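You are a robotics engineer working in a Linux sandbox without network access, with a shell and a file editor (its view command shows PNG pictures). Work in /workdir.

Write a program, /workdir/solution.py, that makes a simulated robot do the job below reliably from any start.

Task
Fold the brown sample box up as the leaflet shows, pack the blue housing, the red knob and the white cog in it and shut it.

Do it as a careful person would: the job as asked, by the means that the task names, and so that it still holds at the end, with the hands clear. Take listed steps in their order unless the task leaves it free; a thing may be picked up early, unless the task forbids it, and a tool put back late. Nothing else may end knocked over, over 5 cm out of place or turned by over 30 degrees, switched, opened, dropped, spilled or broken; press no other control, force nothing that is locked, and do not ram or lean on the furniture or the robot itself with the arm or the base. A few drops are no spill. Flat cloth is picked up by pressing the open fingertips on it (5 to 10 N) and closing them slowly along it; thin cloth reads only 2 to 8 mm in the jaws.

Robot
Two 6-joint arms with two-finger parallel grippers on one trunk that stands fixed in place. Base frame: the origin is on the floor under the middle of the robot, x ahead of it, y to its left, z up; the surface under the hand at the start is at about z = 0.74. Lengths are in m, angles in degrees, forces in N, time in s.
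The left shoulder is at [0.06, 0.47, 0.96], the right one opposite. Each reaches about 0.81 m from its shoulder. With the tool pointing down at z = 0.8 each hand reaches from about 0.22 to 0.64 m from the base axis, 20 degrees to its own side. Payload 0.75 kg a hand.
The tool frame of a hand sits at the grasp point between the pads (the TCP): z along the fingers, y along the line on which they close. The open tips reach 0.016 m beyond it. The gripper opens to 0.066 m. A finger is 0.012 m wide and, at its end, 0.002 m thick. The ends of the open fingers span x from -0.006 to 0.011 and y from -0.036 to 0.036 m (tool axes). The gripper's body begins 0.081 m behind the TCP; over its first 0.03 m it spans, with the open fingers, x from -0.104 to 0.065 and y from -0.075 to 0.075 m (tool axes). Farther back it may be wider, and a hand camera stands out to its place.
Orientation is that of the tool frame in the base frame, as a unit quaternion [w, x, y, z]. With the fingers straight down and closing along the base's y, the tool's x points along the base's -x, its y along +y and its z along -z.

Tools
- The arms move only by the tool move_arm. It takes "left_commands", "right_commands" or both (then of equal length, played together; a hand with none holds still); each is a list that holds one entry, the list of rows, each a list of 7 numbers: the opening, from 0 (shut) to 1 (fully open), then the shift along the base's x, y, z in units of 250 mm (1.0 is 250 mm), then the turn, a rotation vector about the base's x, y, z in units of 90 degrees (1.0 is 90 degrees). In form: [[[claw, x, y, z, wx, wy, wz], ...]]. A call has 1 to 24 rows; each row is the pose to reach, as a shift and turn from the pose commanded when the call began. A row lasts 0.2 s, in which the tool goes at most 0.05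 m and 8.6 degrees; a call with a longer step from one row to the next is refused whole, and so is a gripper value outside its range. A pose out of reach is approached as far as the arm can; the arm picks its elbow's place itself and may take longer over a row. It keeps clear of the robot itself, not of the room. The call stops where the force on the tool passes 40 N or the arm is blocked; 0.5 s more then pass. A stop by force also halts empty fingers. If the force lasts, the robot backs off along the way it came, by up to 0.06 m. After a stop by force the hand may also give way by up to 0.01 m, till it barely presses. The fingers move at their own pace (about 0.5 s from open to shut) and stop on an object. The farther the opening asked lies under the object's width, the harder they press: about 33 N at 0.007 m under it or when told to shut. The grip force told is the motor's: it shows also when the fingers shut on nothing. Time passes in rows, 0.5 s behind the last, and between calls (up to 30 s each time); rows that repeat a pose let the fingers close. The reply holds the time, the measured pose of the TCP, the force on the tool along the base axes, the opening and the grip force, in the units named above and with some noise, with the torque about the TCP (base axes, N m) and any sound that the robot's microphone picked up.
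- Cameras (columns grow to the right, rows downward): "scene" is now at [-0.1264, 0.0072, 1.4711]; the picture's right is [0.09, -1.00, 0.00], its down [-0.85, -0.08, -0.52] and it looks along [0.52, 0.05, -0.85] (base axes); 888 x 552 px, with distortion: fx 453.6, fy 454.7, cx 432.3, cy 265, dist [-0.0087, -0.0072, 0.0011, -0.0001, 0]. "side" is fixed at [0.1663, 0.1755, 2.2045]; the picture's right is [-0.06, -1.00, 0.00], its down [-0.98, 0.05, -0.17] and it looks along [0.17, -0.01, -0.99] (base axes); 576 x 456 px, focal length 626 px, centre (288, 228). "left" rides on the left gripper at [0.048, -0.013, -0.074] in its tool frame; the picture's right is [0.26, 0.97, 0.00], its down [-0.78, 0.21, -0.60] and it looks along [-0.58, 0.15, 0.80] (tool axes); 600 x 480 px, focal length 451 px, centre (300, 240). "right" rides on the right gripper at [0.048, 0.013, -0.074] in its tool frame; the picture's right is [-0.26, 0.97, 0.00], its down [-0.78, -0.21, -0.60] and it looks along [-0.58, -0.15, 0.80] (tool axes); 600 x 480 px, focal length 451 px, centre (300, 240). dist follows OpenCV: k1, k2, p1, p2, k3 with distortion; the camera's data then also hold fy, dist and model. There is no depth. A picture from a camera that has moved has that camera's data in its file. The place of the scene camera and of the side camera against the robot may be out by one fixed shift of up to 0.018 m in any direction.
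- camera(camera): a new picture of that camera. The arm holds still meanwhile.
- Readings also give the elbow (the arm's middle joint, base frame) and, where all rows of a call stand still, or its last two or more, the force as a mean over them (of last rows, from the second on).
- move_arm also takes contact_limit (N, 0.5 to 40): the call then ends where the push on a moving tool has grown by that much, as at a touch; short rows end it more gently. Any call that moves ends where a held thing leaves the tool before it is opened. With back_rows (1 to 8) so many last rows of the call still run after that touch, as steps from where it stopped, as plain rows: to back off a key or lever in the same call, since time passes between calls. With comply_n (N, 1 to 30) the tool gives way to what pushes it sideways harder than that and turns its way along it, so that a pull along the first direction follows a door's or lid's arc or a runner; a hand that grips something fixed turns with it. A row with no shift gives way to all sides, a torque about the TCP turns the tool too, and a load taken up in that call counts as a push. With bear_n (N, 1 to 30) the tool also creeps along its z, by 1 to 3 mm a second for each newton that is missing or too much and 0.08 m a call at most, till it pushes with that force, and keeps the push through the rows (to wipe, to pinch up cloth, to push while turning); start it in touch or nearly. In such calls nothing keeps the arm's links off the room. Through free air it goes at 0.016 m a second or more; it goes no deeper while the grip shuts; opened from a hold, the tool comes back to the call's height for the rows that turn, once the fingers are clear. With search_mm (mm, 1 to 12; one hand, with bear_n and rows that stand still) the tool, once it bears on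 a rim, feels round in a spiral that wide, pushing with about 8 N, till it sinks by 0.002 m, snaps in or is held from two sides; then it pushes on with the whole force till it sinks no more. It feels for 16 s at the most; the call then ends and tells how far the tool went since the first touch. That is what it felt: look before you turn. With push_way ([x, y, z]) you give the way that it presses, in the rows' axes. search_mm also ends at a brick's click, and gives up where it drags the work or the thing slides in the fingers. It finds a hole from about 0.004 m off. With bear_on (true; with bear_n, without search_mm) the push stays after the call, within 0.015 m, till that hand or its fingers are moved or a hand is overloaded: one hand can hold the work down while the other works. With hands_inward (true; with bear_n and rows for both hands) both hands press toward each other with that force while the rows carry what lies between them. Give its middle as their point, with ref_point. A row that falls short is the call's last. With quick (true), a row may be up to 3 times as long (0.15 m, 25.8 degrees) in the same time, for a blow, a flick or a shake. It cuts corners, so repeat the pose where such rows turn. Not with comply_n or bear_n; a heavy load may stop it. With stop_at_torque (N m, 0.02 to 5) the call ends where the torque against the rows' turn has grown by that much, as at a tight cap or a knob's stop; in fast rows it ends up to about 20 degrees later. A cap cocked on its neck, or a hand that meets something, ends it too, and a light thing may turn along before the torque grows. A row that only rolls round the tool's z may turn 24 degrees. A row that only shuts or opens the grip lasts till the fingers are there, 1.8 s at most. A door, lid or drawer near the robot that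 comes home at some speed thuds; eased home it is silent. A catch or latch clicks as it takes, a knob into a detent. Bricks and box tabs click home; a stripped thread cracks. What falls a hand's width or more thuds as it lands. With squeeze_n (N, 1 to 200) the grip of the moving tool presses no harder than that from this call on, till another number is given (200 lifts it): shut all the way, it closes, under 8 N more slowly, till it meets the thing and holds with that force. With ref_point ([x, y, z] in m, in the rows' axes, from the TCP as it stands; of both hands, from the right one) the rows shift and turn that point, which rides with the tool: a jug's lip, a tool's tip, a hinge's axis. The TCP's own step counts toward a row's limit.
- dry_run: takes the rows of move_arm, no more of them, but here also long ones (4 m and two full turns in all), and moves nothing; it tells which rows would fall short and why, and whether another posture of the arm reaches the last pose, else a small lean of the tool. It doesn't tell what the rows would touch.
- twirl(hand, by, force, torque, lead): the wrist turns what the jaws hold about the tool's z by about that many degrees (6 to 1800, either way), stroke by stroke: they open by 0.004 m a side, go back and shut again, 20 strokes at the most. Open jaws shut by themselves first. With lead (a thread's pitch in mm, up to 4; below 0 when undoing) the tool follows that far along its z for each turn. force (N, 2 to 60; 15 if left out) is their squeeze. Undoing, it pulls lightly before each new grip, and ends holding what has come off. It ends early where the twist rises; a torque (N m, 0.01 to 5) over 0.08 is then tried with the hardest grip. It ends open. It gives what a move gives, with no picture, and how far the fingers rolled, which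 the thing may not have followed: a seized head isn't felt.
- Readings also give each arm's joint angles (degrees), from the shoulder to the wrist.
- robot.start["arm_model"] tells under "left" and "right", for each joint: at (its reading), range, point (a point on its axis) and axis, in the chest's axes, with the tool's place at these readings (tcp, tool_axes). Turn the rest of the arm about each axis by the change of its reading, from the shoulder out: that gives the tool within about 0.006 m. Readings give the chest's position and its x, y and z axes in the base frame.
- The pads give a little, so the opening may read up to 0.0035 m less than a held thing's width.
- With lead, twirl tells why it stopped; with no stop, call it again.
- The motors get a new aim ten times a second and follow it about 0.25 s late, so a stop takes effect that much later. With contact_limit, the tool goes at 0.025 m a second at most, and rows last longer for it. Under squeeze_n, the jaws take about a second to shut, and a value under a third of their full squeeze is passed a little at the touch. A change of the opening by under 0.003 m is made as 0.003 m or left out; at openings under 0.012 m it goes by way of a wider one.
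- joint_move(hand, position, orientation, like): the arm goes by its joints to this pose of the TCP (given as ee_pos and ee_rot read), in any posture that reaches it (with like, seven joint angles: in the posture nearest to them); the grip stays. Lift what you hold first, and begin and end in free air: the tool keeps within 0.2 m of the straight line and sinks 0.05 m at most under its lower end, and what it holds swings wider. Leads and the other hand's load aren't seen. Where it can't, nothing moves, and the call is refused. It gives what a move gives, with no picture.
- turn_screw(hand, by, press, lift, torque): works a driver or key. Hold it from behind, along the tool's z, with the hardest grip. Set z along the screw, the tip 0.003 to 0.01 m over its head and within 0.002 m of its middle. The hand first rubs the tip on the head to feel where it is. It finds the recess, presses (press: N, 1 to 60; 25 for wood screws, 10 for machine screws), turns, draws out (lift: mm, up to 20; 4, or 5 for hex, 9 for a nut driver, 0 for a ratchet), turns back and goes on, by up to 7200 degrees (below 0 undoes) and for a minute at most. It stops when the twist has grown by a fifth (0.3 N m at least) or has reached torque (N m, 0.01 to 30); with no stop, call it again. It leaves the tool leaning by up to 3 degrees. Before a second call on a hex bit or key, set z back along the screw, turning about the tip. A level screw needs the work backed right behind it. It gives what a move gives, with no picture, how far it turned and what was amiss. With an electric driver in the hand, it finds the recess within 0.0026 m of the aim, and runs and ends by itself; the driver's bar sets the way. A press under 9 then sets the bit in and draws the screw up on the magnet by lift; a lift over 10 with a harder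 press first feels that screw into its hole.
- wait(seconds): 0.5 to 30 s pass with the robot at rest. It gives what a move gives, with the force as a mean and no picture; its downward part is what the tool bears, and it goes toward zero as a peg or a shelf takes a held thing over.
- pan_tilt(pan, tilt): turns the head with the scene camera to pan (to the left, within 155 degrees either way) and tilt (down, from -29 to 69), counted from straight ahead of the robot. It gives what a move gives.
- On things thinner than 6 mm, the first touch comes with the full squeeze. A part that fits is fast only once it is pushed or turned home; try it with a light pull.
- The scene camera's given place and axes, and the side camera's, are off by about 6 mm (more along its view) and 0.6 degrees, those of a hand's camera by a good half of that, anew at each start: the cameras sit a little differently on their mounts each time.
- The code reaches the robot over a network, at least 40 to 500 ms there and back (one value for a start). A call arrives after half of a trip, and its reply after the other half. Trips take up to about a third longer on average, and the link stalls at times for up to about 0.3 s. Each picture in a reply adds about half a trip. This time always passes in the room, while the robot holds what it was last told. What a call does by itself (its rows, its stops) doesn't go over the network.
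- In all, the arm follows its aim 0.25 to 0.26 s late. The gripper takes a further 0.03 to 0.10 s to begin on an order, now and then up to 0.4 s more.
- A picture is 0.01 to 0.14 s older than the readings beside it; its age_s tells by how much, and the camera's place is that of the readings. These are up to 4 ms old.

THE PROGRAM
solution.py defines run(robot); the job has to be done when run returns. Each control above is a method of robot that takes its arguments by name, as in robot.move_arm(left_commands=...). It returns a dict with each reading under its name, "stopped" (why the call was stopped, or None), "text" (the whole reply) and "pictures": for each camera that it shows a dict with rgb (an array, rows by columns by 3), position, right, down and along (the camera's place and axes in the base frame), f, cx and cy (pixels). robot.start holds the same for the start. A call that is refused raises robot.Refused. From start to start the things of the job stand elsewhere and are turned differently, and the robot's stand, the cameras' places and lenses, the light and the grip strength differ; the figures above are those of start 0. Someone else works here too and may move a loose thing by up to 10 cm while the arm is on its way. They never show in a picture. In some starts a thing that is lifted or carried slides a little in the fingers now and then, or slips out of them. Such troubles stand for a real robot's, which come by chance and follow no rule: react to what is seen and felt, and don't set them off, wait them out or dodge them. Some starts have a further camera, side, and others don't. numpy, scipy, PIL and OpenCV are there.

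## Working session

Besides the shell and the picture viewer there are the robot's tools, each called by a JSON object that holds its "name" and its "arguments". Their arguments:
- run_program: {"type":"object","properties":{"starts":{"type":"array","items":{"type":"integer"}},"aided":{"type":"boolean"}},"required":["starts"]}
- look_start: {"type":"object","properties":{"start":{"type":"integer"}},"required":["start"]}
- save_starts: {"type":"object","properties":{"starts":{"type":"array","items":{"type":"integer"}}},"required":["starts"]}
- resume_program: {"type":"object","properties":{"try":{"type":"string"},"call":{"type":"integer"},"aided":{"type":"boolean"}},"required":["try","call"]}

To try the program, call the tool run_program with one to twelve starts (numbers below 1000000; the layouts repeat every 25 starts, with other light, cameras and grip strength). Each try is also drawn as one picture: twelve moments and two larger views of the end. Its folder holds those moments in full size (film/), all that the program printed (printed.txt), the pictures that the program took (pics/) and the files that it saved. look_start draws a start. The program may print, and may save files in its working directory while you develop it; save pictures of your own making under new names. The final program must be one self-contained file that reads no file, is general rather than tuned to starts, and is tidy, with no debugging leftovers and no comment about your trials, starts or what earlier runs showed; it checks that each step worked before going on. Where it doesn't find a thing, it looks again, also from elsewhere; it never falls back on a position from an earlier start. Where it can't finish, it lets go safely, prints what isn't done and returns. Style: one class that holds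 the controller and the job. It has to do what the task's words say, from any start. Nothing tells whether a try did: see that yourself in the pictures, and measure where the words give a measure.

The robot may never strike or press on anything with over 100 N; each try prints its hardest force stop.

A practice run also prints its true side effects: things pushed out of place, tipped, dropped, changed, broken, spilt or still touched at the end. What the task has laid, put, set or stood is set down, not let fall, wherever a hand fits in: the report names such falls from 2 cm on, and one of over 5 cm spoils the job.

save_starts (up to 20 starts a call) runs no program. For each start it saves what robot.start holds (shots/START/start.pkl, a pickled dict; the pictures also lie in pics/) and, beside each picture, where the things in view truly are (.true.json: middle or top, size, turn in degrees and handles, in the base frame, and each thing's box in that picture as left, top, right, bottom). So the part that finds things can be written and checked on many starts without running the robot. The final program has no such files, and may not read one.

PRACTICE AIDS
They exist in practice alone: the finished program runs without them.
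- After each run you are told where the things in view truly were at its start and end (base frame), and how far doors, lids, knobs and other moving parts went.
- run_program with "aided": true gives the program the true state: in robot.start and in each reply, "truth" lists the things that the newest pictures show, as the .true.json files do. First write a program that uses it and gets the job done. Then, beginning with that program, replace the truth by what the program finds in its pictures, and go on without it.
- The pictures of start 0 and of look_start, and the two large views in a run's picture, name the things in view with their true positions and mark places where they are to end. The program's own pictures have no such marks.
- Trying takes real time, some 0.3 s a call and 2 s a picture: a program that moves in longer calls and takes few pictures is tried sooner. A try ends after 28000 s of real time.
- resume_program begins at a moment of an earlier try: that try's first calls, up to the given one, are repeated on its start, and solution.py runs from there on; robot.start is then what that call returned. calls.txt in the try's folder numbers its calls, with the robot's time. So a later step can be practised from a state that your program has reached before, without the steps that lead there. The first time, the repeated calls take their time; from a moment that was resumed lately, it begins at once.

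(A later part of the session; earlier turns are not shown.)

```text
truly, parts that move: brown sample box right front ear turns from 90 (shut) to 0 (open) degrees: -0 at the start, -73.6 to 146.4 on the way, 89.6 at the end; brown sample box right side turns from 90 (shut) to 0 (open) degrees: 0 at the start, 0 to 159.4 on the way, 89.7 at the end; brown sample box left lid wing turns from 90 (shut) to 0 (open) degrees: 0 at the start, 0 to 172 on the way, 99.9 at the end; brown sample box left back ear turns from 90 (shut) to 0 (open) degrees: 0 at the start, -44.3 to 150.4 on the way, 89.5 at the end; brown sample box front wall turns from 90 (shut) to 0 (open) degrees: -0 at the start, -0 to 90.5 on the way, 89.6 at the end; brown sample box lid turns from 90 (shut) to 0 (open) degrees: -0 at the start, -0.7 to 91.9 on the way, 91.7 at the end; brown sample box wall top turns from 90 (shut) to 0 (open) degrees: -0 at the start, -0 to 97.5 on the way, 78.8 at the end; brown sample box inner wall turns from 90 (shut) to 0 (open) degrees: -0 at the start, -0 to 111.9 on the way, 100.3 at the end

start 109: the program ran to its end; ended at 1812 s after 889 calls; force stops 0; side effects: none; picture: runs/089_start109/film.png
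truly, at the start (base frame, m): brown sample box middle [0.373, 0.096, 0.741], turned -142.0 degrees; blue housing middle [0.401, 0.381, 0.75], turned 63.0 degrees; brown sample box inside top [0.375, 0.095, 0.743], turned -142.0 degrees; red knob middle [0.489, -0.357, 0.75], turned 177.0 degrees; white cog middle [0.522, -0.27, 0.75], turned -78.0 degrees; brown sample box front wall middle [0.307, 0.182, 0.741], turned to -0.0 degrees (shut 90.0, open 0.0); brown sample box left front ear middle [0.401, 0.254, 0.741], turned to -0.0 degrees (shut 90.0, open 0.0); brown sample box wall top middle [0.289, 0.206, 0.741], turned to -0.0 degrees (shut 90.0, open 0.0); brown sample box left side middle [0.467, 0.168, 0.741], turned to 0.0 degrees (shut 90.0, open 0.0); brown sample box inner wall middle [0.271, 0.229, 0.741], turned to -0.0 degrees (shut 90.0, open 0.0); brown sample box right back ear middle [0.346, -0.061, 0.741], turned to 0.0 degrees (shut 90.0, open 0.0); brown sample box right lid wing middle [0.419, -0.139, 0.741], turned to 0.0 degrees (shut 90.0, open 0.0); brown sample box right side middle [0.28, 0.024, 0.741], turned to 0.0 degrees (shut 90.0, open 0.0); brown sample box right front ear middle [0.214, 0.11, 0.741], turned to -0.0 degrees (shut 90.0, open 0.0); brown sample box back wall middle [0.44, 0.011, 0.741], turned to -0.0 degrees (shut 90.0, open 0.0); brown sample box left back ear middle [0.533, 0.083, 0.741], turned to 0.0 degrees (shut 90.0, open 0.0)
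truly, at the end (base frame, m): brown sample box middle [0.379, 0.042, 0.741], turned -179.0 degrees; blue housing middle [0.38, 0.015, 0.753], turned -56.0 degrees; brown sample box inside top [0.379, 0.041, 0.743], turned -179.0 degrees; red knob middle [0.334, 0.062, 0.753], turned 175.0 degrees; white cog middle [0.42, 0.071, 0.753], turned -110.0 degrees; spacer tube middle [0.275, -0.707, 0.828], turned -90.0 degrees; trimmed frame middle [0.467, -0.676, 0.815], turned 179.0 degrees; spacer tube middle [0.275, -0.767, 0.828], turned -90.0 degrees; trimmed frame middle [0.451, -0.744, 0.815], turned -1.0 degrees; peg board middle [0.275, -0.737, 0.76], turned -90.0 degrees; brown sample box wall top middle [0.378, 0.121, 0.795], turned to 79.0 degrees (shut 90.0, open 0.0); brown sample box right front ear middle [0.316, 0.12, 0.768], turned to 89.6 degrees (shut 90.0, open 0.0); brown sample box front wall middle [0.378, 0.124, 0.768], turned to 89.6 degrees (shut 90.0, open 0.0); brown sample box inner wall middle [0.378, 0.117, 0.77], turned to 100.1 degrees (shut 90.0, open 0.0); brown sample box lid flap middle [0.378, 0.114, 0.766], turned to 87.9 degrees (shut 90.0, open 0.0); brown sample box left front ear middle [0.44, 0.122, 0.767], turned to 89.6 degrees (shut 90.0, open 0.0)
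truly, parts that move: brown sample box front wall turns from 90 (shut) to 0 (open) degrees: -0 at the start, -1.2 to 90.4 on the way, 89.6 at the end; brown sample box left front ear turns from 90 (shut) to 0 (open) degrees: -0 at the start, -74.3 to 147.4 on the way, 89.6 at the end; brown sample box wall top turns from 90 (shut) to 0 (open) degrees: -0 at the start, -0 to 97.2 on the way, 79 at the end; brown sample box left side turns from 90 (shut) to 0 (open) degrees: 0 at the start, 0 to 159.6 on the way, 91.4 at the end; brown sample box inner wall turns from 90 (shut) to 0 (open) degrees: -0 at the start, -0 to 112.9 on the way, 100.1 at the end; brown sample box right back ear turns from 90 (shut) to 0 (open) degrees: 0 at the start, -73.7 to 150.4 on the way, 89.6 at the end; brown sample box right lid wing turns from 90 (shut) to 0 (open) degrees: 0 at the start, 0 to 168.7 on the way, 100.3 at the end; brown sample box right side turns from 90 (shut) to 0 (open) degrees: 0 at the start, 0 to 159.5 on the way, 89.5 at the end

start 111: the program ran to its end; ended at 1723 s after 899 calls; force stops 0; side effects: none; picture: runs/089_start111/film.png
truly, at the start (base frame, m): brown sample box middle [0.296, -0.03, 0.741], turned 18.0 degrees; blue housing middle [0.375, 0.385, 0.75], turned -102.0 degrees; brown sample box inside top [0.295, -0.029, 0.743], turned 18.0 degrees; red knob middle [0.572, -0.184, 0.75], turned -133.0 degrees; white cog middle [0.318, -0.401, 0.75], turned -139.0 degrees; brown sample box right back ear middle [0.376, 0.108, 0.741], turned to 0.0 degrees (shut 90.0, open 0.0); brown sample box right side middle [0.408, 0.006, 0.741], turned to -0.0 degrees (shut 90.0, open 0.0); brown sample box back wall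 middle [0.263, 0.073, 0.741], turned to -0.0 degrees (shut 90.0, open 0.0); brown sample box wall top middle [0.338, -0.162, 0.741], turned to -0.0 degrees (shut 90.0, open 0.0); brown sample box front wall middle [0.329, -0.133, 0.741], turned to -0.0 degrees (shut 90.0, open 0.0); brown sample box inner wall middle [0.347, -0.19, 0.741], turned to -0.0 degrees (shut 90.0, open 0.0); brown sample box right lid wing middle [0.333, 0.207, 0.741], turned to 0.0 degrees (shut 90.0, open 0.0); brown sample box lid middle [0.232, 0.171, 0.741], turned to -0.0 degrees (shut 90.0, open 0.0); brown sample box left front ear middle [0.216, -0.168, 0.741], turned to -0.0 degrees (shut 90.0, open 0.0); brown sample box right front ear middle [0.441, -0.097, 0.741], turned to -0.0 degrees (shut 90.0, open 0.0); brown sample box left side middle [0.183, -0.066, 0.741], turned to 0.0 degrees (shut 90.0, open 0.0)
truly, at the end (base frame, m): brown sample box middle [0.384, -0.04, 0.741], turned -2.0 degrees; blue housing middle [0.383, -0.007, 0.753], turned -53.0 degrees; brown sample box inside top [0.384, -0.038, 0.743], turned -2.0 degrees; red knob middle [0.427, -0.069, 0.753], turned -73.0 degrees; white cog middle [0.338, -0.07, 0.753], turned -99.0 degrees; trimmed frame middle [0.417, -0.726, 0.815], turned 179.0 degrees; spacer tube middle [0.225, -0.757, 0.828], turned -90.0 degrees; trimmed frame middle [0.401, -0.794, 0.815], turned -1.0 degrees; brown sample box wall top middle [0.381, -0.118, 0.795], turned to 81.8 degrees (shut 90.0, open 0.0); brown sample box left front ear middle [0.319, -0.116, 0.768], turned to 89.6 degrees (shut 90.0, open 0.0); brown sample box front wall middle [0.381, -0.122, 0.768], turned to 89.5 degrees (shut 90.0, open 0.0); spacer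 tube middle [0.225, -0.817, 0.828], turned -90.0 degrees; brown sample box inner wall middle [0.381, -0.115, 0.769], turned to 97.4 degrees (shut 90.0, open 0.0); brown sample box lid flap middle [0.382, -0.11, 0.769], turned to 86.1 degrees (shut 90.0, open 0.0); brown sample box right front ear middle [0.443, -0.12, 0.768], turned to 89.6 degrees (shut 90.0, open 0.0); peg board middle [0.225, -0.787, 0.76], turned -90.0 degrees
truly, parts that move: brown sample box right back ear turns from 90 (shut) to 0 (open) degrees: 0 at the start, -73.8 to 150.7 on the way, 89.5 at the end; brown sample box right side turns from 90 (shut) to 0 (open) degrees: -0 at the start, -0 to 159.5 on the way, 90.4 at the end; brown sample box back wall turns from 90 (shut) to 0 (open) degrees: -0 at the start, -0.4 to 90.5 on the way, 87.7 at the end; brown sample box wall top turns from 90 (shut) to 0 (open) degrees: -0 at the start, -0 to 97.9 on the way, 81.8 at the end; brown sample box front wall turns from 90 (shut) to 0 (open) degrees: -0 at the start, -0 to 90.5 on the way, 89.5 at the end; brown sample box inner wall turns from 90 (shut) to 0 (open) degrees: -0 at the start, -0.1 to 110.6 on the way, 97.4 at the end; brown sample box right lid wing turns from 90 (shut) to 0 (open) degrees: 0 at the start, 0 to 172 on the way, 102.1 at the end; brown sample box lid turns from 90 (shut) to 0 (open) degrees: -0 at the start, -0.5 to 93.7 on the way, 93.7 at the end

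start 112: the program ran to its end; ended at 1750 s after 831 calls; force stops 0; side effects: none; picture: runs/089_start112/film.png
truly, at the start (base frame, m): brown sample box middle [0.396, 0.036, 0.741], turned -33.0 degrees; blue housing middle [0.377, 0.429, 0.75], turned 124.0 degrees; brown sample box inside top [0.397, 0.037, 0.743], turned -33.0 degrees; red knob middle [0.503, -0.283, 0.75], turned 7.0 degrees; white cog middle [0.398, -0.23, 0.75], turned -133.0 degrees; brown sample box left back ear middle [0.356, 0.19, 0.741], turned to 0.0 degrees (shut 90.0, open 0.0); brown sample box left side middle [0.297, 0.1, 0.741], turned to -0.0 degrees (shut 90.0, open 0.0); brown sample box inner wall middle [0.305, -0.105, 0.741], turned to -0.0 degrees (shut 90.0, open 0.0); brown sample box wall top middle [0.321, -0.08, 0.741], turned to -0.0 degrees (shut 90.0, open 0.0); brown sample box front wall middle [0.337, -0.055, 0.741], turned to -0.0 degrees (shut 90.0, open 0.0); brown sample box back wall middle [0.455, 0.126, 0.741], turned to -0.0 degrees (shut 90.0, open 0.0); brown sample box left lid wing middle [0.423, 0.274, 0.741], turned to 0.0 degrees (shut 90.0, open 0.0); brown sample box left front ear middle [0.239, 0.01, 0.741], turned to -0.0 degrees (shut 90.0, open 0.0); brown sample box right front ear middle [0.437, -0.119, 0.741], turned to -0.0 degrees (shut 90.0, open 0.0); brown sample box lid middle [0.511, 0.213, 0.741], turned to 0.0 degrees (shut 90.0, open 0.0); brown sample box right side middle [0.495, -0.029, 0.741], turned to 0.0 degrees (shut 90.0, open 0.0)
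truly, at the end (base frame, m): brown sample box middle [0.382, -0.03, 0.741], turned -2.0 degrees; blue housing middle [0.382, 0.008, 0.753], turned 124.0 degrees; brown sample box inside top [0.382, -0.028, 0.743], turned -2.0 degrees; red knob middle [0.423, -0.064, 0.753], turned 33.0 degrees; white cog middle [0.337, -0.06, 0.753], turned -111.0 degrees; spacer tube middle [0.325, -0.707, 0.828], turned -90.0 degrees; trimmed frame middle [0.517, -0.676, 0.815], turned 179.0 degrees; spacer tube middle [0.325, -0.767, 0.828], turned -90.0 degrees; peg board middle [0.325, -0.737, 0.76], turned -90.0 degrees; trimmed frame middle [0.501, -0.744, 0.815], turned -1.0 degrees; brown sample box wall top middle [0.38, -0.109, 0.795], turned to 79.4 degrees (shut 90.0, open 0.0); brown sample box left front ear middle [0.318, -0.107, 0.768], turned to 89.6 degrees (shut 90.0, open 0.0); brown sample box front wall middle [0.38, -0.112, 0.768], turned to 89.6 degrees (shut 90.0, open 0.0); brown sample box inner wall middle [0.38, -0.105, 0.77], turned to 99.7 degrees (shut 90.0, open 0.0); brown sample box lid flap middle [0.38, -0.1, 0.768], turned to 86.2 degrees (shut 90.0, open 0.0); brown sample box right front ear middle [0.442, -0.11, 0.768], turned to 89.6 degrees (shut 90.0, open 0.0)
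truly, parts that move: brown sample box left back ear turns from 90 (shut) to 0 (open) degrees: 0 at the start, -76.2 to 148.7 on the way, 89.5 at the end; brown sample box left side turns from 90 (shut) to 0 (open) degrees: -0 at the start, -0 to 160.3 on the way, 89.5 at the end; brown sample box inner wall turns from 90 (shut) to 0 (open) degrees: -0 at the start, -0 to 110.3 on the way, 99.7 at the end; brown sample box wall top turns from 90 (shut) to 0 (open) degrees: -0 at the start, -0 to 97.9 on the way, 79.4 at the end; brown sample box front wall turns from 90 (shut) to 0 (open) degrees: -0 at the start, -0 to 90.5 on the way, 89.6 at the end; brown sample box back wall turns from 90 (shut) to 0 (open) degrees: -0 at the start, -1.2 to 90.5 on the way, 88.1 at the end; brown sample box left lid wing turns from 90 (shut) to 0 (open) degrees: 0 at the start, 0 to 164.1 on the way, 97.6 at the end; brown sample box left front ear turns from 90 (shut) to 0 (open) degrees: -0 at the start, -76.3 to 145.2 on the way, 89.6 at the end

start 125: the program ran to its end; ended at 1666 s after 841 calls; force stops 0; side effects: none; picture: runs/089_start125/film.png
truly, at the start (base frame, m): brown sample box middle [0.43, 0.012, 0.741], turned 21.0 degrees; blue housing middle [0.398, 0.533, 0.75], turned 168.0 degrees; brown sample box inside top [0.429, 0.014, 0.743], turned 21.0 degrees; red knob middle [0.351, -0.314, 0.75], turned -62.0 degrees; white cog middle [0.512, -0.243, 0.75], turned -19.0 degrees; brown sample box lid middle [0.354, 0.21, 0.741], turned to 0.0 degrees (shut 90.0, open 0.0); brown sample box back wall middle [0.391, 0.113, 0.741], turned to -0.0 degrees (shut 90.0, open 0.0); brown sample box right lid wing middle [0.453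, 0.251, 0.741], turned to 0.0 degrees (shut 90.0, open 0.0); brown sample box lid flap middle [0.318, 0.301, 0.741], turned to 0.0 degrees (shut 90.0, open 0.0); brown sample box left lid wing middle [0.252, 0.174, 0.741], turned to 0.0 degrees (shut 90.0, open 0.0); brown sample box right back ear middle [0.501, 0.155, 0.741], turned to 0.0 degrees (shut 90.0, open 0.0); brown sample box left front ear middle [0.358, -0.13, 0.741], turned to -0.0 degrees (shut 90.0, open 0.0); brown sample box left back ear middle [0.281, 0.07, 0.741], turned to 0.0 degrees (shut 90.0, open 0.0); brown sample box left side middle [0.319, -0.03, 0.741], turned to 0.0 degrees (shut 90.0, open 0.0); brown sample box front wall middle [0.469, -0.089, 0.741], turned to -0.0 degrees (shut 90.0, open 0.0); brown sample box wall top middle [0.479, -0.117, 0.741], turned to -0.0 degrees (shut 90.0, open 0.0)
truly, at the end (base frame, m): brown sample box middle [0.385, -0.037, 0.741], turned 1.0 degrees; blue housing middle [0.38, -0.002, 0.753], turned 124.0 degrees; brown sample box inside top [0.385, -0.035, 0.743], turned 1.0 degrees; red knob middle [0.427, -0.066, 0.753], turned -43.0 degrees; white cog middle [0.343, -0.065, 0.753], turned 13.0 degrees; spacer tube middle [0.275, -0.707, 0.828], turned -90.0 degrees; trimmed frame middle [0.467, -0.676, 0.815], turned 179.0 degrees; spacer tube middle [0.275, -0.767, 0.828], turned -90.0 degrees; trimmed frame middle [0.451, -0.744, 0.815], turned -1.0 degrees; peg board middle [0.275, -0.737, 0.76], turned -90.0 degrees; brown sample box wall top middle [0.386, -0.115, 0.795], turned to 79.2 degrees (shut 90.0, open 0.0); brown sample box left front ear middle [0.323, -0.116, 0.768], turned to 89.6 degrees (shut 90.0, open 0.0); brown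 sample box front wall middle [0.386, -0.118, 0.768], turned to 89.6 degrees (shut 90.0, open 0.0); brown sample box inner wall middle [0.386, -0.111, 0.77], turned to 99.9 degrees (shut 90.0, open 0.0); brown sample box lid flap middle [0.386, -0.107, 0.768], turned to 85.8 degrees (shut 90.0, open 0.0); brown sample box right front ear middle [0.448, -0.114, 0.768], turned to 89.6 degrees (shut 90.0, open 0.0)
truly, parts that move: brown sample box lid turns from 90 (shut) to 0 (open) degrees: 0 at the start, -0.6 to 94 on the way, 94 at the end; brown sample box back wall turns from 90 (shut) to 0 (open) degrees: -0 at the start, -0.8 to 90.5 on the way, 87.8 at the end; brown sample box right lid wing turns from 90 (shut) to 0 (open) degrees: 0 at the start, 0 to 172 on the way, 102.5 at the end; brown sample box lid flap turns from 90 (shut) to 0 (open) degrees: 0 at the start, 0 to 111.3 on the way, 85.8 at the end; brown sample box left lid wing turns from 90 (shut) to 0 (open) degrees: 0 at the start, 0 to 165 on the way, 98.1 at the end; brown sample box right back ear turns from 90 (shut) to 0 (open) degrees: 0 at the start, -54.9 to 150.2 on the way, 89.5 at the end; brown sample box left front ear turns from 90 (shut) to 0 (open) degrees: -0 at the start, -73 to 145.8 on the way, 89.6 at the end; brown sample box left back ear turns from 90 (shut) to 0 (open) degrees: 0 at the start, -73 to 148.2 on the way, 89.5 at the end

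start 127: the program ran to its end; ended at 1833 s after 822 calls; force stops 0; side effects: none; picture: runs/089_start127/film.png
truly, at the start (base frame, m): brown sample box middle [0.385, 0.042, 0.741], turned 155.0 degrees; blue housing middle [0.336, 0.352, 0.75], turned -116.0 degrees; brown sample box inside top [0.385, 0.041, 0.743], turned 155.0 degrees; red knob middle [0.58, -0.291, 0.75], turned 176.0 degrees; white cog middle [0.477, -0.19, 0.75], turned 164.0 degrees; brown sample box lid middle [0.297, -0.15, 0.741], turned to -0.0 degrees (shut 90.0, open 0.0); brown sample box right front ear middle [0.323, 0.189, 0.741], turned to -0.0 degrees (shut 90.0, open 0.0); brown sample box right side middle [0.278, 0.092, 0.741], turned to -0.0 degrees (shut 90.0, open 0.0); brown sample box back wall middle [0.34, -0.056, 0.741], turned to -0.0 degrees (shut 90.0, open 0.0); brown sample box left lid wing middle [0.393, -0.198, 0.741], turned to 0.0 degrees (shut 90.0, open 0.0); brown sample box front wall middle [0.431, 0.141, 0.741], turned to -0.0 degrees (shut 90.0, open 0.0); brown sample box lid flap middle [0.256, -0.239, 0.741], turned to 0.0 degrees (shut 90.0, open 0.0); brown sample box wall top middle [0.443, 0.168, 0.741], turned to -0.0 degrees (shut 90.0, open 0.0); brown sample box right lid wing middle [0.198, -0.108, 0.741], turned to 0.0 degrees (shut 90.0, open 0.0); brown sample box left back ear middle [0.448, -0.105, 0.741], turned to 0.0 degrees (shut 90.0, open 0.0); brown sample box inner wall middle [0.455, 0.194, 0.741], turned to -0.0 degrees (shut 90.0, open 0.0)
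truly, at the end (base frame, m): brown sample box middle [0.374, 0.031, 0.741], turned -180.0 degrees; blue housing middle [0.371, 0.002, 0.753], turned 124.0 degrees; red knob middle [0.335, 0.057, 0.753], turned -101.0 degrees; white cog middle [0.417, 0.061, 0.753], turned 107.0 degrees; spacer tube middle [0.325, -0.757, 0.828], turned -90.0 degrees; trimmed frame middle [0.517, -0.726, 0.815], turned 179.0 degrees; brown sample box wall top middle [0.374, 0.11, 0.795], turned to 79.4 degrees (shut 90.0, open 0.0); spacer tube middle [0.325, -0.817, 0.828], turned -90.0 degrees; brown sample box front wall middle [0.374, 0.113, 0.768], turned to 89.6 degrees (shut 90.0, open 0.0); brown sample box inner wall middle [0.374, 0.106, 0.77], turned to 99.7 degrees (shut 90.0, open 0.0); peg board middle [0.325, -0.787, 0.76], turned -90.0 degrees; brown sample box lid flap middle [0.374, 0.101, 0.766], turned to 85.2 degrees (shut 90.0, open 0.0); brown sample box left front ear middle [0.436, 0.11, 0.768], turned to 89.6 degrees (shut 90.0, open 0.0); trimmed frame middle [0.501, -0.794, 0.815], turned -1.0 degrees
truly, parts that move: brown sample box lid turns from 90 (shut) to 0 (open) degrees: -0 at the start, -0.7 to 94.6 on the way, 94.6 at the end; brown sample box right front ear turns from 90 (shut) to 0 (open) degrees: -0 at the start, -75.5 to 144.7 on the way, 89.6 at the end; brown sample box right side turns from 90 (shut) to 0 (open) degrees: -0 at the start, -0 to 160 on the way, 89.9 at the end; brown sample box back wall turns from 90 (shut) to 0 (open) degrees: -0 at the start, -0.9 to 90.5 on the way, 87.8 at the end; brown sample box left lid wing turns from 90 (shut) to 0 (open) degrees: 0 at the start, 0 to 172 on the way, 100.2 at the end; brown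 sample box front wall turns from 90 (shut) to 0 (open) degrees: -0 at the start, -0 to 90.5 on the way, 89.6 at the end; brown sample box lid flap turns from 90 (shut) to 0 (open) degrees: 0 at the start, 0 to 111.6 on the way, 85.2 at the end; brown sample box wall top turns from 90 (shut) to 0 (open) degrees: -0 at the start, -0 to 98.1 on the way, 79.4 at the end

start 130: the program ran to its end; ended at 1654 s after 902 calls; force stops 0; side effects: none; picture: runs/089_start130/film.png
truly, at the start (base frame, m): brown sample box middle [0.345, 0.166, 0.741], turned 177.0 degrees; blue housing middle [0.366, 0.492, 0.75], turned 118.0 degrees; brown sample box inside top [0.345, 0.164, 0.743], turned 177.0 degrees; red knob middle [0.263, -0.318, 0.75], turned -59.0 degrees; white cog middle [0.483, -0.263, 0.75], turned -102.0 degrees; brown sample box lid middle [0.335, -0.045, 0.741], turned to 0.0 degrees (shut 90.0, open 0.0); brown sample box right lid wing middle [0.228, -0.043, 0.741], turned to 0.0 degrees (shut 90.0, open 0.0); brown sample box right side middle [0.227, 0.171, 0.741], turned to 0.0 degrees (shut 90.0, open 0.0); brown sample box back wall middle [0.34, 0.058, 0.741], turned to -0.0 degrees (shut 90.0, open 0.0); brown sample box lid flap middle [0.331, -0.143, 0.741], turned to 0.0 degrees (shut 90.0, open 0.0); brown sample box right back ear middle [0.222, 0.064, 0.741], turned to 0.0 degrees (shut 90.0, open 0.0); brown sample box front wall middle [0.35, 0.274, 0.741], turned to -0.0 degrees (shut 90.0, open 0.0); brown sample box right front ear middle [0.232, 0.279, 0.741], turned to -0.0 degrees (shut 90.0, open 0.0); brown sample box wall top middle [0.351, 0.304, 0.741], turned to -0.0 degrees (shut 90.0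, open 0.0); brown sample box left lid wing middle [0.442, -0.053, 0.741], turned to 0.0 degrees (shut 90.0, open 0.0); brown sample box left side middle [0.463, 0.161, 0.741], turned to 0.0 degrees (shut 90.0, open 0.0)
truly, at the end (base frame, m): brown sample box middle [0.378, 0.039, 0.741], turned -180.0 degrees; blue housing middle [0.375, 0.009, 0.753], turned 125.0 degrees; brown sample box inside top [0.378, 0.038, 0.743], turned -180.0 degrees; red knob middle [0.335, 0.064, 0.753], turned -85.0 degrees; white cog middle [0.419, 0.062, 0.753], turned -156.0 degrees; spacer tube middle [0.275, -0.707, 0.828], turned -90.0 degrees; trimmed frame middle [0.467, -0.676, 0.815], turned 179.0 degrees; spacer tube middle [0.275, -0.767, 0.828], turned -90.0 degrees; trimmed frame middle [0.451, -0.744, 0.815], turned -1.0 degrees; peg board middle [0.275, -0.737, 0.76], turned -90.0 degrees; brown sample box wall top middle [0.378, 0.118, 0.795], turned to 79.3 degrees (shut 90.0, open 0.0); brown sample box right front ear middle [0.316, 0.118, 0.768], turned to 89.6 degrees (shut 90.0, open 0.0); brown sample box front wall middle [0.378, 0.121, 0.768], turned to 89.6 degrees (shut 90.0, open 0.0); brown sample box inner wall middle [0.378, 0.114, 0.77], turned to 99.8 degrees (shut 90.0, open 0.0); brown sample box lid flap middle [0.378, 0.109, 0.768], turned to 85.9 degrees (shut 90.0, open 0.0); brown sample box left front ear middle [0.44, 0.118, 0.768], turned to 89.6 degrees (shut 90.0, open 0.0)
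truly, parts that move: brown sample box lid turns from 90 (shut) to 0 (open) degrees: 0 at the start, -0.5 to 93.9 on the way, 93.9 at the end; brown sample box right lid wing turns from 90 (shut) to 0 (open) degrees: 0 at the start, 0 to 163.9 on the way, 97.1 at the end; brown sample box right side turns from 90 (shut) to 0 (open) degrees: 0 at the start, 0 to 158.9 on the way, 90.1 at the end; brown sample box back wall turns from 90 (shut) to 0 (open) degrees: -0 at the start, -0.5 to 90.4 on the way, 87.8 at the end; brown sample box lid flap turns from 90 (shut) to 0 (open) degrees: 0 at the start, 0 to 114 on the way, 85.9 at the end; brown sample box right back ear turns from 90 (shut) to 0 (open) degrees: 0 at the start, -71.9 to 146.3 on the way, 89.5 at the end; brown sample box front wall turns from 90 (shut) to 0 (open) degrees: -0 at the start, -0 to 90.5 on the way, 89.6 at the end; brown sample box right front ear turns from 90 (shut) to 0 (open) degrees: -0 at the start, -72 to 144.8 on the way, 89.6 at the end

start 133: the program ran to its end; ended at 1590 s after 852 calls; force stops 0; side effects: none; picture: runs/089_start133/film.png
truly, at the start (base frame, m): brown sample box middle [0.338, -0.052, 0.741], turned 21.0 degrees; blue housing middle [0.426, 0.357, 0.75], turned -70.0 degrees; brown sample box inside top [0.337, -0.051, 0.743], turned 21.0 degrees; red knob middle [0.426, -0.307, 0.75], turned -67.0 degrees; white cog middle [0.389, -0.455, 0.75], turned 59.0 degrees; brown sample box back wall middle [0.298, 0.048, 0.741], turned to -0.0 degrees (shut 90.0, open 0.0); brown sample box right back ear middle [0.409, 0.091, 0.741], turned to 0.0 degrees (shut 90.0, open 0.0); brown sample box lid middle [0.261, 0.144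, 0.741], turned to -0.0 degrees (shut 90.0, open 0.0); brown sample box right lid wing middle [0.36, 0.187, 0.741], turned to 0.0 degrees (shut 90.0, open 0.0); brown sample box inner wall middle [0.399, -0.209, 0.741], turned to -0.0 degrees (shut 90.0, open 0.0); brown sample box right side middle [0.448, -0.01, 0.741], turned to -0.0 degrees (shut 90.0, open 0.0); brown sample box wall top middle [0.388, -0.181, 0.741], turned to -0.0 degrees (shut 90.0, open 0.0); brown sample box left back ear middle [0.189, 0.005, 0.741], turned to 0.0 degrees (shut 90.0, open 0.0); brown sample box front wall middle [0.377, -0.153, 0.741], turned to -0.0 degrees (shut 90.0, open 0.0); brown sample box left lid wing middle [0.16, 0.108, 0.741], turned to 0.0 degrees (shut 90.0, open 0.0); brown sample box lid flap middle [0.225, 0.236, 0.741], turned to 0.0 degrees (shut 90.0, open 0.0)
truly, at the end (base frame, m): brown sample box middle [0.375, -0.042, 0.741], turned -1.0 degrees; blue housing middle [0.372, -0.005, 0.753], turned -56.0 degrees; brown sample box inside top [0.375, -0.04, 0.743], turned -1.0 degrees; red knob middle [0.416, -0.07, 0.753], turned -43.0 degrees; white cog middle [0.331, -0.071, 0.753], turned 112.0 degrees; spacer tube middle [0.275, -0.757, 0.828], turned -90.0 degrees; trimmed frame middle [0.467, -0.726, 0.815], turned 179.0 degrees; brown sample box wall top middle [0.373, -0.12, 0.795], turned to 89.7 degrees (shut 90.0, open 0.0); brown sample box left front ear middle [0.311, -0.119, 0.768], turned to 89.6 degrees (shut 90.0, open 0.0); brown sample box front wall middle [0.373, -0.124, 0.768], turned to 89.5 degrees (shut 90.0, open 0.0); spacer tube middle [0.275, -0.817, 0.828], turned -90.0 degrees; brown sample box inner wall middle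 [0.373, -0.116, 0.768], turned to 89.5 degrees (shut 90.0, open 0.0); brown sample box lid flap middle [0.373, -0.112, 0.767], turned to 87.0 degrees (shut 90.0, open 0.0); trimmed frame middle [0.451, -0.794, 0.815], turned -1.0 degrees; brown sample box right front ear middle [0.435, -0.122, 0.767], turned to 89.6 degrees (shut 90.0, open 0.0); peg board middle [0.275, -0.787, 0.76], turned -90.0 degrees
truly, parts that move: brown sample box back wall turns from 90 (shut) to 0 (open) degrees: -0 at the start, -1.1 to 90.5 on the way, 88.9 at the end; brown sample box right back ear turns from 90 (shut) to 0 (open) degrees: 0 at the start, -76.4 to 149.5 on the way, 89.6 at the end; brown sample box lid turns from 90 (shut) to 0 (open) degrees: -0 at the start, -0.5 to 93 on the way, 93 at the end; brown sample box right lid wing turns from 90 (shut) to 0 (open) degrees: 0 at the start, 0 to 169.7 on the way, 100.3 at the end; brown sample box inner wall turns from 90 (shut) to 0 (open) degrees: -0 at the start, -0 to 113.4 on the way, 89.5 at the end; brown sample box right side turns from 90 (shut) to 0 (open) degrees: -0 at the start, -0 to 160.3 on the way, 91.4 at the end; brown sample box wall top turns from 90 (shut) to 0 (open) degrees: -0 at the start, -0 to 97.3 on the way, 89.7 at the end; brown sample box left back ear turns from 90 (shut) to 0 (open) degrees: 0 at the start, -71.9 to 150.8 on the way, 89.5 at the end
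```

```bash
cd /workdir && for d in runs/089*; do echo "# $d"; grep -E "TROUBLE|STOP|slant|PRINT|thud|crack" $d/notes.txt | grep -v "left the tool" | cut -c1-170; done; grep -A45 "== 20" runs/089_start106/notes.txt | grep -v item | cut -c1-150
```

```text
# runs/089_start101
[100] TROUBLE the housing was not caught <fold_side bring make_room transfer> l:e-2,2,-0 F2,-1,-7 w0 @463,-86,-1 
[947] slant 0.3 @380,-43,0 
[948] slant 0.4 @380,-43,0 
PRINT The box is folded, packed and shut.
# runs/089_start103
[843] slant -0.3 @384,-41,0 
[844] slant -0.4 @384,-41,0 
PRINT The box is folded, packed and shut.
# runs/089_start106
[938] slant 0.3 @385,32,-180 
[939] slant -0.0 @385,32,-180 
PRINT The box is folded, packed and shut.
# runs/089_start109
[888] slant 0.5 @379,42,-179 
[889] slant -0.1 @379,42,-179 
PRINT The box is folded, packed and shut.
# runs/089_start111
[898] slant -0.1 @384,-40,-2 
[899] slant -0.2 @384,-40,-2 
PRINT The box is folded, packed and shut.
# runs/089_start112
[830] slant -0.6 @382,-30,-2 
[831] slant -0.5 @382,-30,-2 
PRINT The box is folded, packed and shut.
# runs/089_start125
[87] TROUBLE the cog is not where it was seen <fold_side bring make_room transfer> r:e0,0,-0 F11,6,-4 w66 @429,12,21 
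[840] slant 0.2 @385,-37,1 
[841] slant 0.5 @385,-37,1 
PRINT The box is folded, packed and shut.
# runs/089_start127
[821] slant 1.6 @374,31,-180 
[822] slant 1.4 @374,31,-180 
PRINT The box is folded, packed and shut.
# runs/089_start130
[901] slant 0.1 @378,39,-180 
[902] slant -0.0 @378,39,-180 
PRINT The box is folded, packed and shut.
# runs/089_start133
[99] TROUBLE the housing was not caught <fold_side bring make_room transfer> l:e-2,1,-1 F-0,1,-6 w0 @338,-53,21 
[851] slant -1.3 @375,-42,-1 
[852] slant -1.5 @375,-42,-1 
PRINT The box is folded, packed and shut.
== 20 [875] pack the cog
[885] floor -3.0 at 0/6 left l:e-0,1,-3 F-6,3,9 w49 @385,27,-179 
[886] held l:e1,1,-1 F-5,4,17 w50 @385,27,-179 
[886] pinned l:e1,1,-1 F-5,4,17 w50 @385,27,-179 
[891] lid l:e1,1,-1 F-4,3,16 w49 r:e1,2,3 F-12,-13,3 w0 lid=66 @385,27,-179 
[912] backed l:e0,1,0 F2,-0,3 w52 r:e3,-3,2 F-7,-7,5 w0 bw=90 lid=64 fl=57 lbe=90 rbe=90 @385,28,-180 
[915] tuck l:e-1,-2,1 F10,-10,-3 w52 r:e3,-2,1 F-6,-8,6 w0 lid=66 fl=76 @385,29,-180 
[917] tuck l:e-1,-3,2 F11,-9,-3 w53 r:e3,-2,1 F-6,-10,5 w0 fl=93 @385,29,-180 
[919] tuck l:e-0,-3,3 F-7,12,3 w53 r:e3,-1,2 F-4,-9,4 w0 fl=111 @385,30,-180 
[921] tuck l:e-2,-6,5 F11,-8,-3 w52 r:e3,-1,2 F-4,-7,4 w0 lid=72 fl=117 @385,31,-180 
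[923] tuck l:e-1,-6,5 F-8,11,3 w52 r:e2,0,2 F-5,-7,4 w0 lid=74 fl=112 @385,32,-180 
[925] tuck l:e-1,-6,4 F-9,11,3 w53 r:e2,0,2 F-7,-8,3 w0 lid=78 fl=108 @385,32,-180 
[927] tuck l:e-0,-5,5 F-9,13,4 w53 r:e2,0,2 F-9,-10,6 w0 lid=82 fl=105 @385,32,-180 
[929] eased l:e-1,-2,-1 F-8,10,2 w66 r:e1,0,1 F-7,-6,3 w0 lid=86 fl=93 @385,32,-180 
[930] peak l:e-3,1,-4 F2,-3,4 w66 r:e1,0,1 F-6,-6,4 w0 lid=92 fl=89 @385,32,-180 
[932] free l:e1,-2,1 F1,-1,-5 w66 r:e1,0,2 F-7,-7,4 w0 @385,32,-180 
[937] survey bw=88 @385,32,-180 err -2,-5,-0.2 lid+6 fl-40 rbe-6 rw+6 w0.03
== 21 [937] shut the lid
[938] slant 0.3 @385,32,-180 
[939] slant -0.0 @385,32,-180 
== 22 [939] press the lid home
PRINT The box is folded, packed and shut.
```

```bash
cd /workdir && cat dev/it.py | head -20; python3 dev/it.py 089_start106 780 940 | tail -8; python3 dev/it.py 089_start101 85 125 | tail -8;  python3 dev/it.py 089_start133 85 125 | tail -8; grep "==" runs/089_start106/notes.txt | tr '\n' ';'
```

```text
import sys,pickle,glob
L=pickle.load(open(glob.glob(f'/workdir/runs/{sys.argv[1]}*')[0]+'/log.pkl','rb')); last={}
for l in L:
    for n in('blue housing','red knob','white cog'):
        t=l['T'].get(n)
        if t and int(sys.argv[2])<=l['call']<=int(sys.argv[3]):
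            v=([round(c*1e3) for c in t['centre']],t.get('tilt'))
            if last.get(n)!=v: print(l['call'],n.split()[1],*v,end='; ')
            last[n]=v
print()
780 housing [354, 486, 750] 0; 780 knob [418, -419, 750] 0; 780 cog [296, -417, 750] 0; 797 housing [353, 487, 750] 0; 798 housing [377, 186, 826] 0; 799 housing [389, 15, 769] 0; 800 housing [387, 16, 769] 0; 801 housing [388, 15, 770] 0; 802 housing [387, 16, 762] 0; 803 housing [387, 15, 762] 0; 804 housing [387, 14, 757] 0; 805 housing [387, 15, 753] 0; 825 knob [383, -176, 972] 0; 826 knob [345, 71, 790] 0; 827 knob [346, 71, 759] 0; 828 knob [345, 71, 757] 0; 829 knob [346, 72, 753] 0; 830 knob [347, 74, 753] 0; 831 knob [347, 73, 757] 0; 832 knob [347, 73, 753] 0; 844 housing [386, 15, 753] 0; 844 knob [346, 73, 753] 0; 845 housing [385, -2, 753] 0; 845 knob [345, 57, 753] 0; 862 cog [296, -417, 750] 1; 863 cog [356, -196, 971] 0; 864 cog [426, 53, 788] 0; 865 cog [427, 57, 790] 0; 866 cog [427, 57, 759] 0; 867 cog [427, 57, 757] 0; 868 cog [427, 58, 753] 0; 869 cog [427, 59, 753] 0; 870 cog [427, 58, 754] 0; 871 cog [427, 58, 753] 0; 888 knob [346, 57, 753] 0; 891 knob [346, 56, 753] 0; 912 housing [385, -1, 753] 0; 912 knob [345, 58, 753] 0; 912 cog [427, 59, 753] 0; 913 housing [385, 0, 753] 0; 913 knob [345, 59, 753] 0; 915 cog [427, 60, 753] 0; 918 knob [346, 59, 753] 0; 918 cog [428, 60, 753] 0; 919 housing [385, 1, 753] 0; 920 knob [346, 60, 753] 0; 920 cog [428, 61, 753] 0; 922 housing [385, 2, 753] 0; 922 knob [346, 61, 753] 0; 929 cog [428, 62, 753] 0; 
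85 housing [407, 352, 750] 0; 85 knob [304, -275, 750] 0; 85 cog [641, -300, 750] 0; 94 housing [362, 420, 750] 0; 115 knob [304, -278, 750] 0; 116 knob [392, -423, 765] 1; 117 knob [392, -423, 759] 1; 118 knob [393, -423, 757] 1; 119 knob [393, -423, 751] 1; 120 knob [393, -423, 750] 0; 121 knob [392, -423, 750] 0; 
85 housing [426, 357, 750] 0; 85 knob [426, -307, 750] 0; 85 cog [389, -455, 750] 0; 92 housing [496, 328, 750] 0; 116 housing [500, 329, 750] 0; 117 housing [408, 419, 765] 1; 118 housing [407, 421, 767] 1; 119 housing [406, 420, 767] 1; 120 housing [405, 420, 758] 1; 121 housing [405, 420, 757] 1; 122 housing [404, 420, 751] 1; 123 housing [403, 420, 750] 0; 
== 1 [16] find the box;== 2 [137] fold one side;== 3 [292] fold the other side;== 4 [334] fold the left front ear;== 5 [364] fold the right front ear;== 6 [394] fold the left back ear;== 7 [423] fold the right back ear;== 8 [514] lock the front wall;== 9 [595] fold the left lid wing;== 10 [665] fold the right lid wing;== 11 [727] fold the lid flap;== 12 [727] fold the left lid wing;== 13 [727] fold the right lid wing;== 14 [785] raise the back wall;== 15 [811] pack the housing;== 16 [836] pack the knob;== 17 [875] pack the cog;== 18 [875] pack the housing;== 19 [875] pack the knob;== 20 [875] pack the cog;== 21 [937] shut the lid;== 22 [939] press the lid home;
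```

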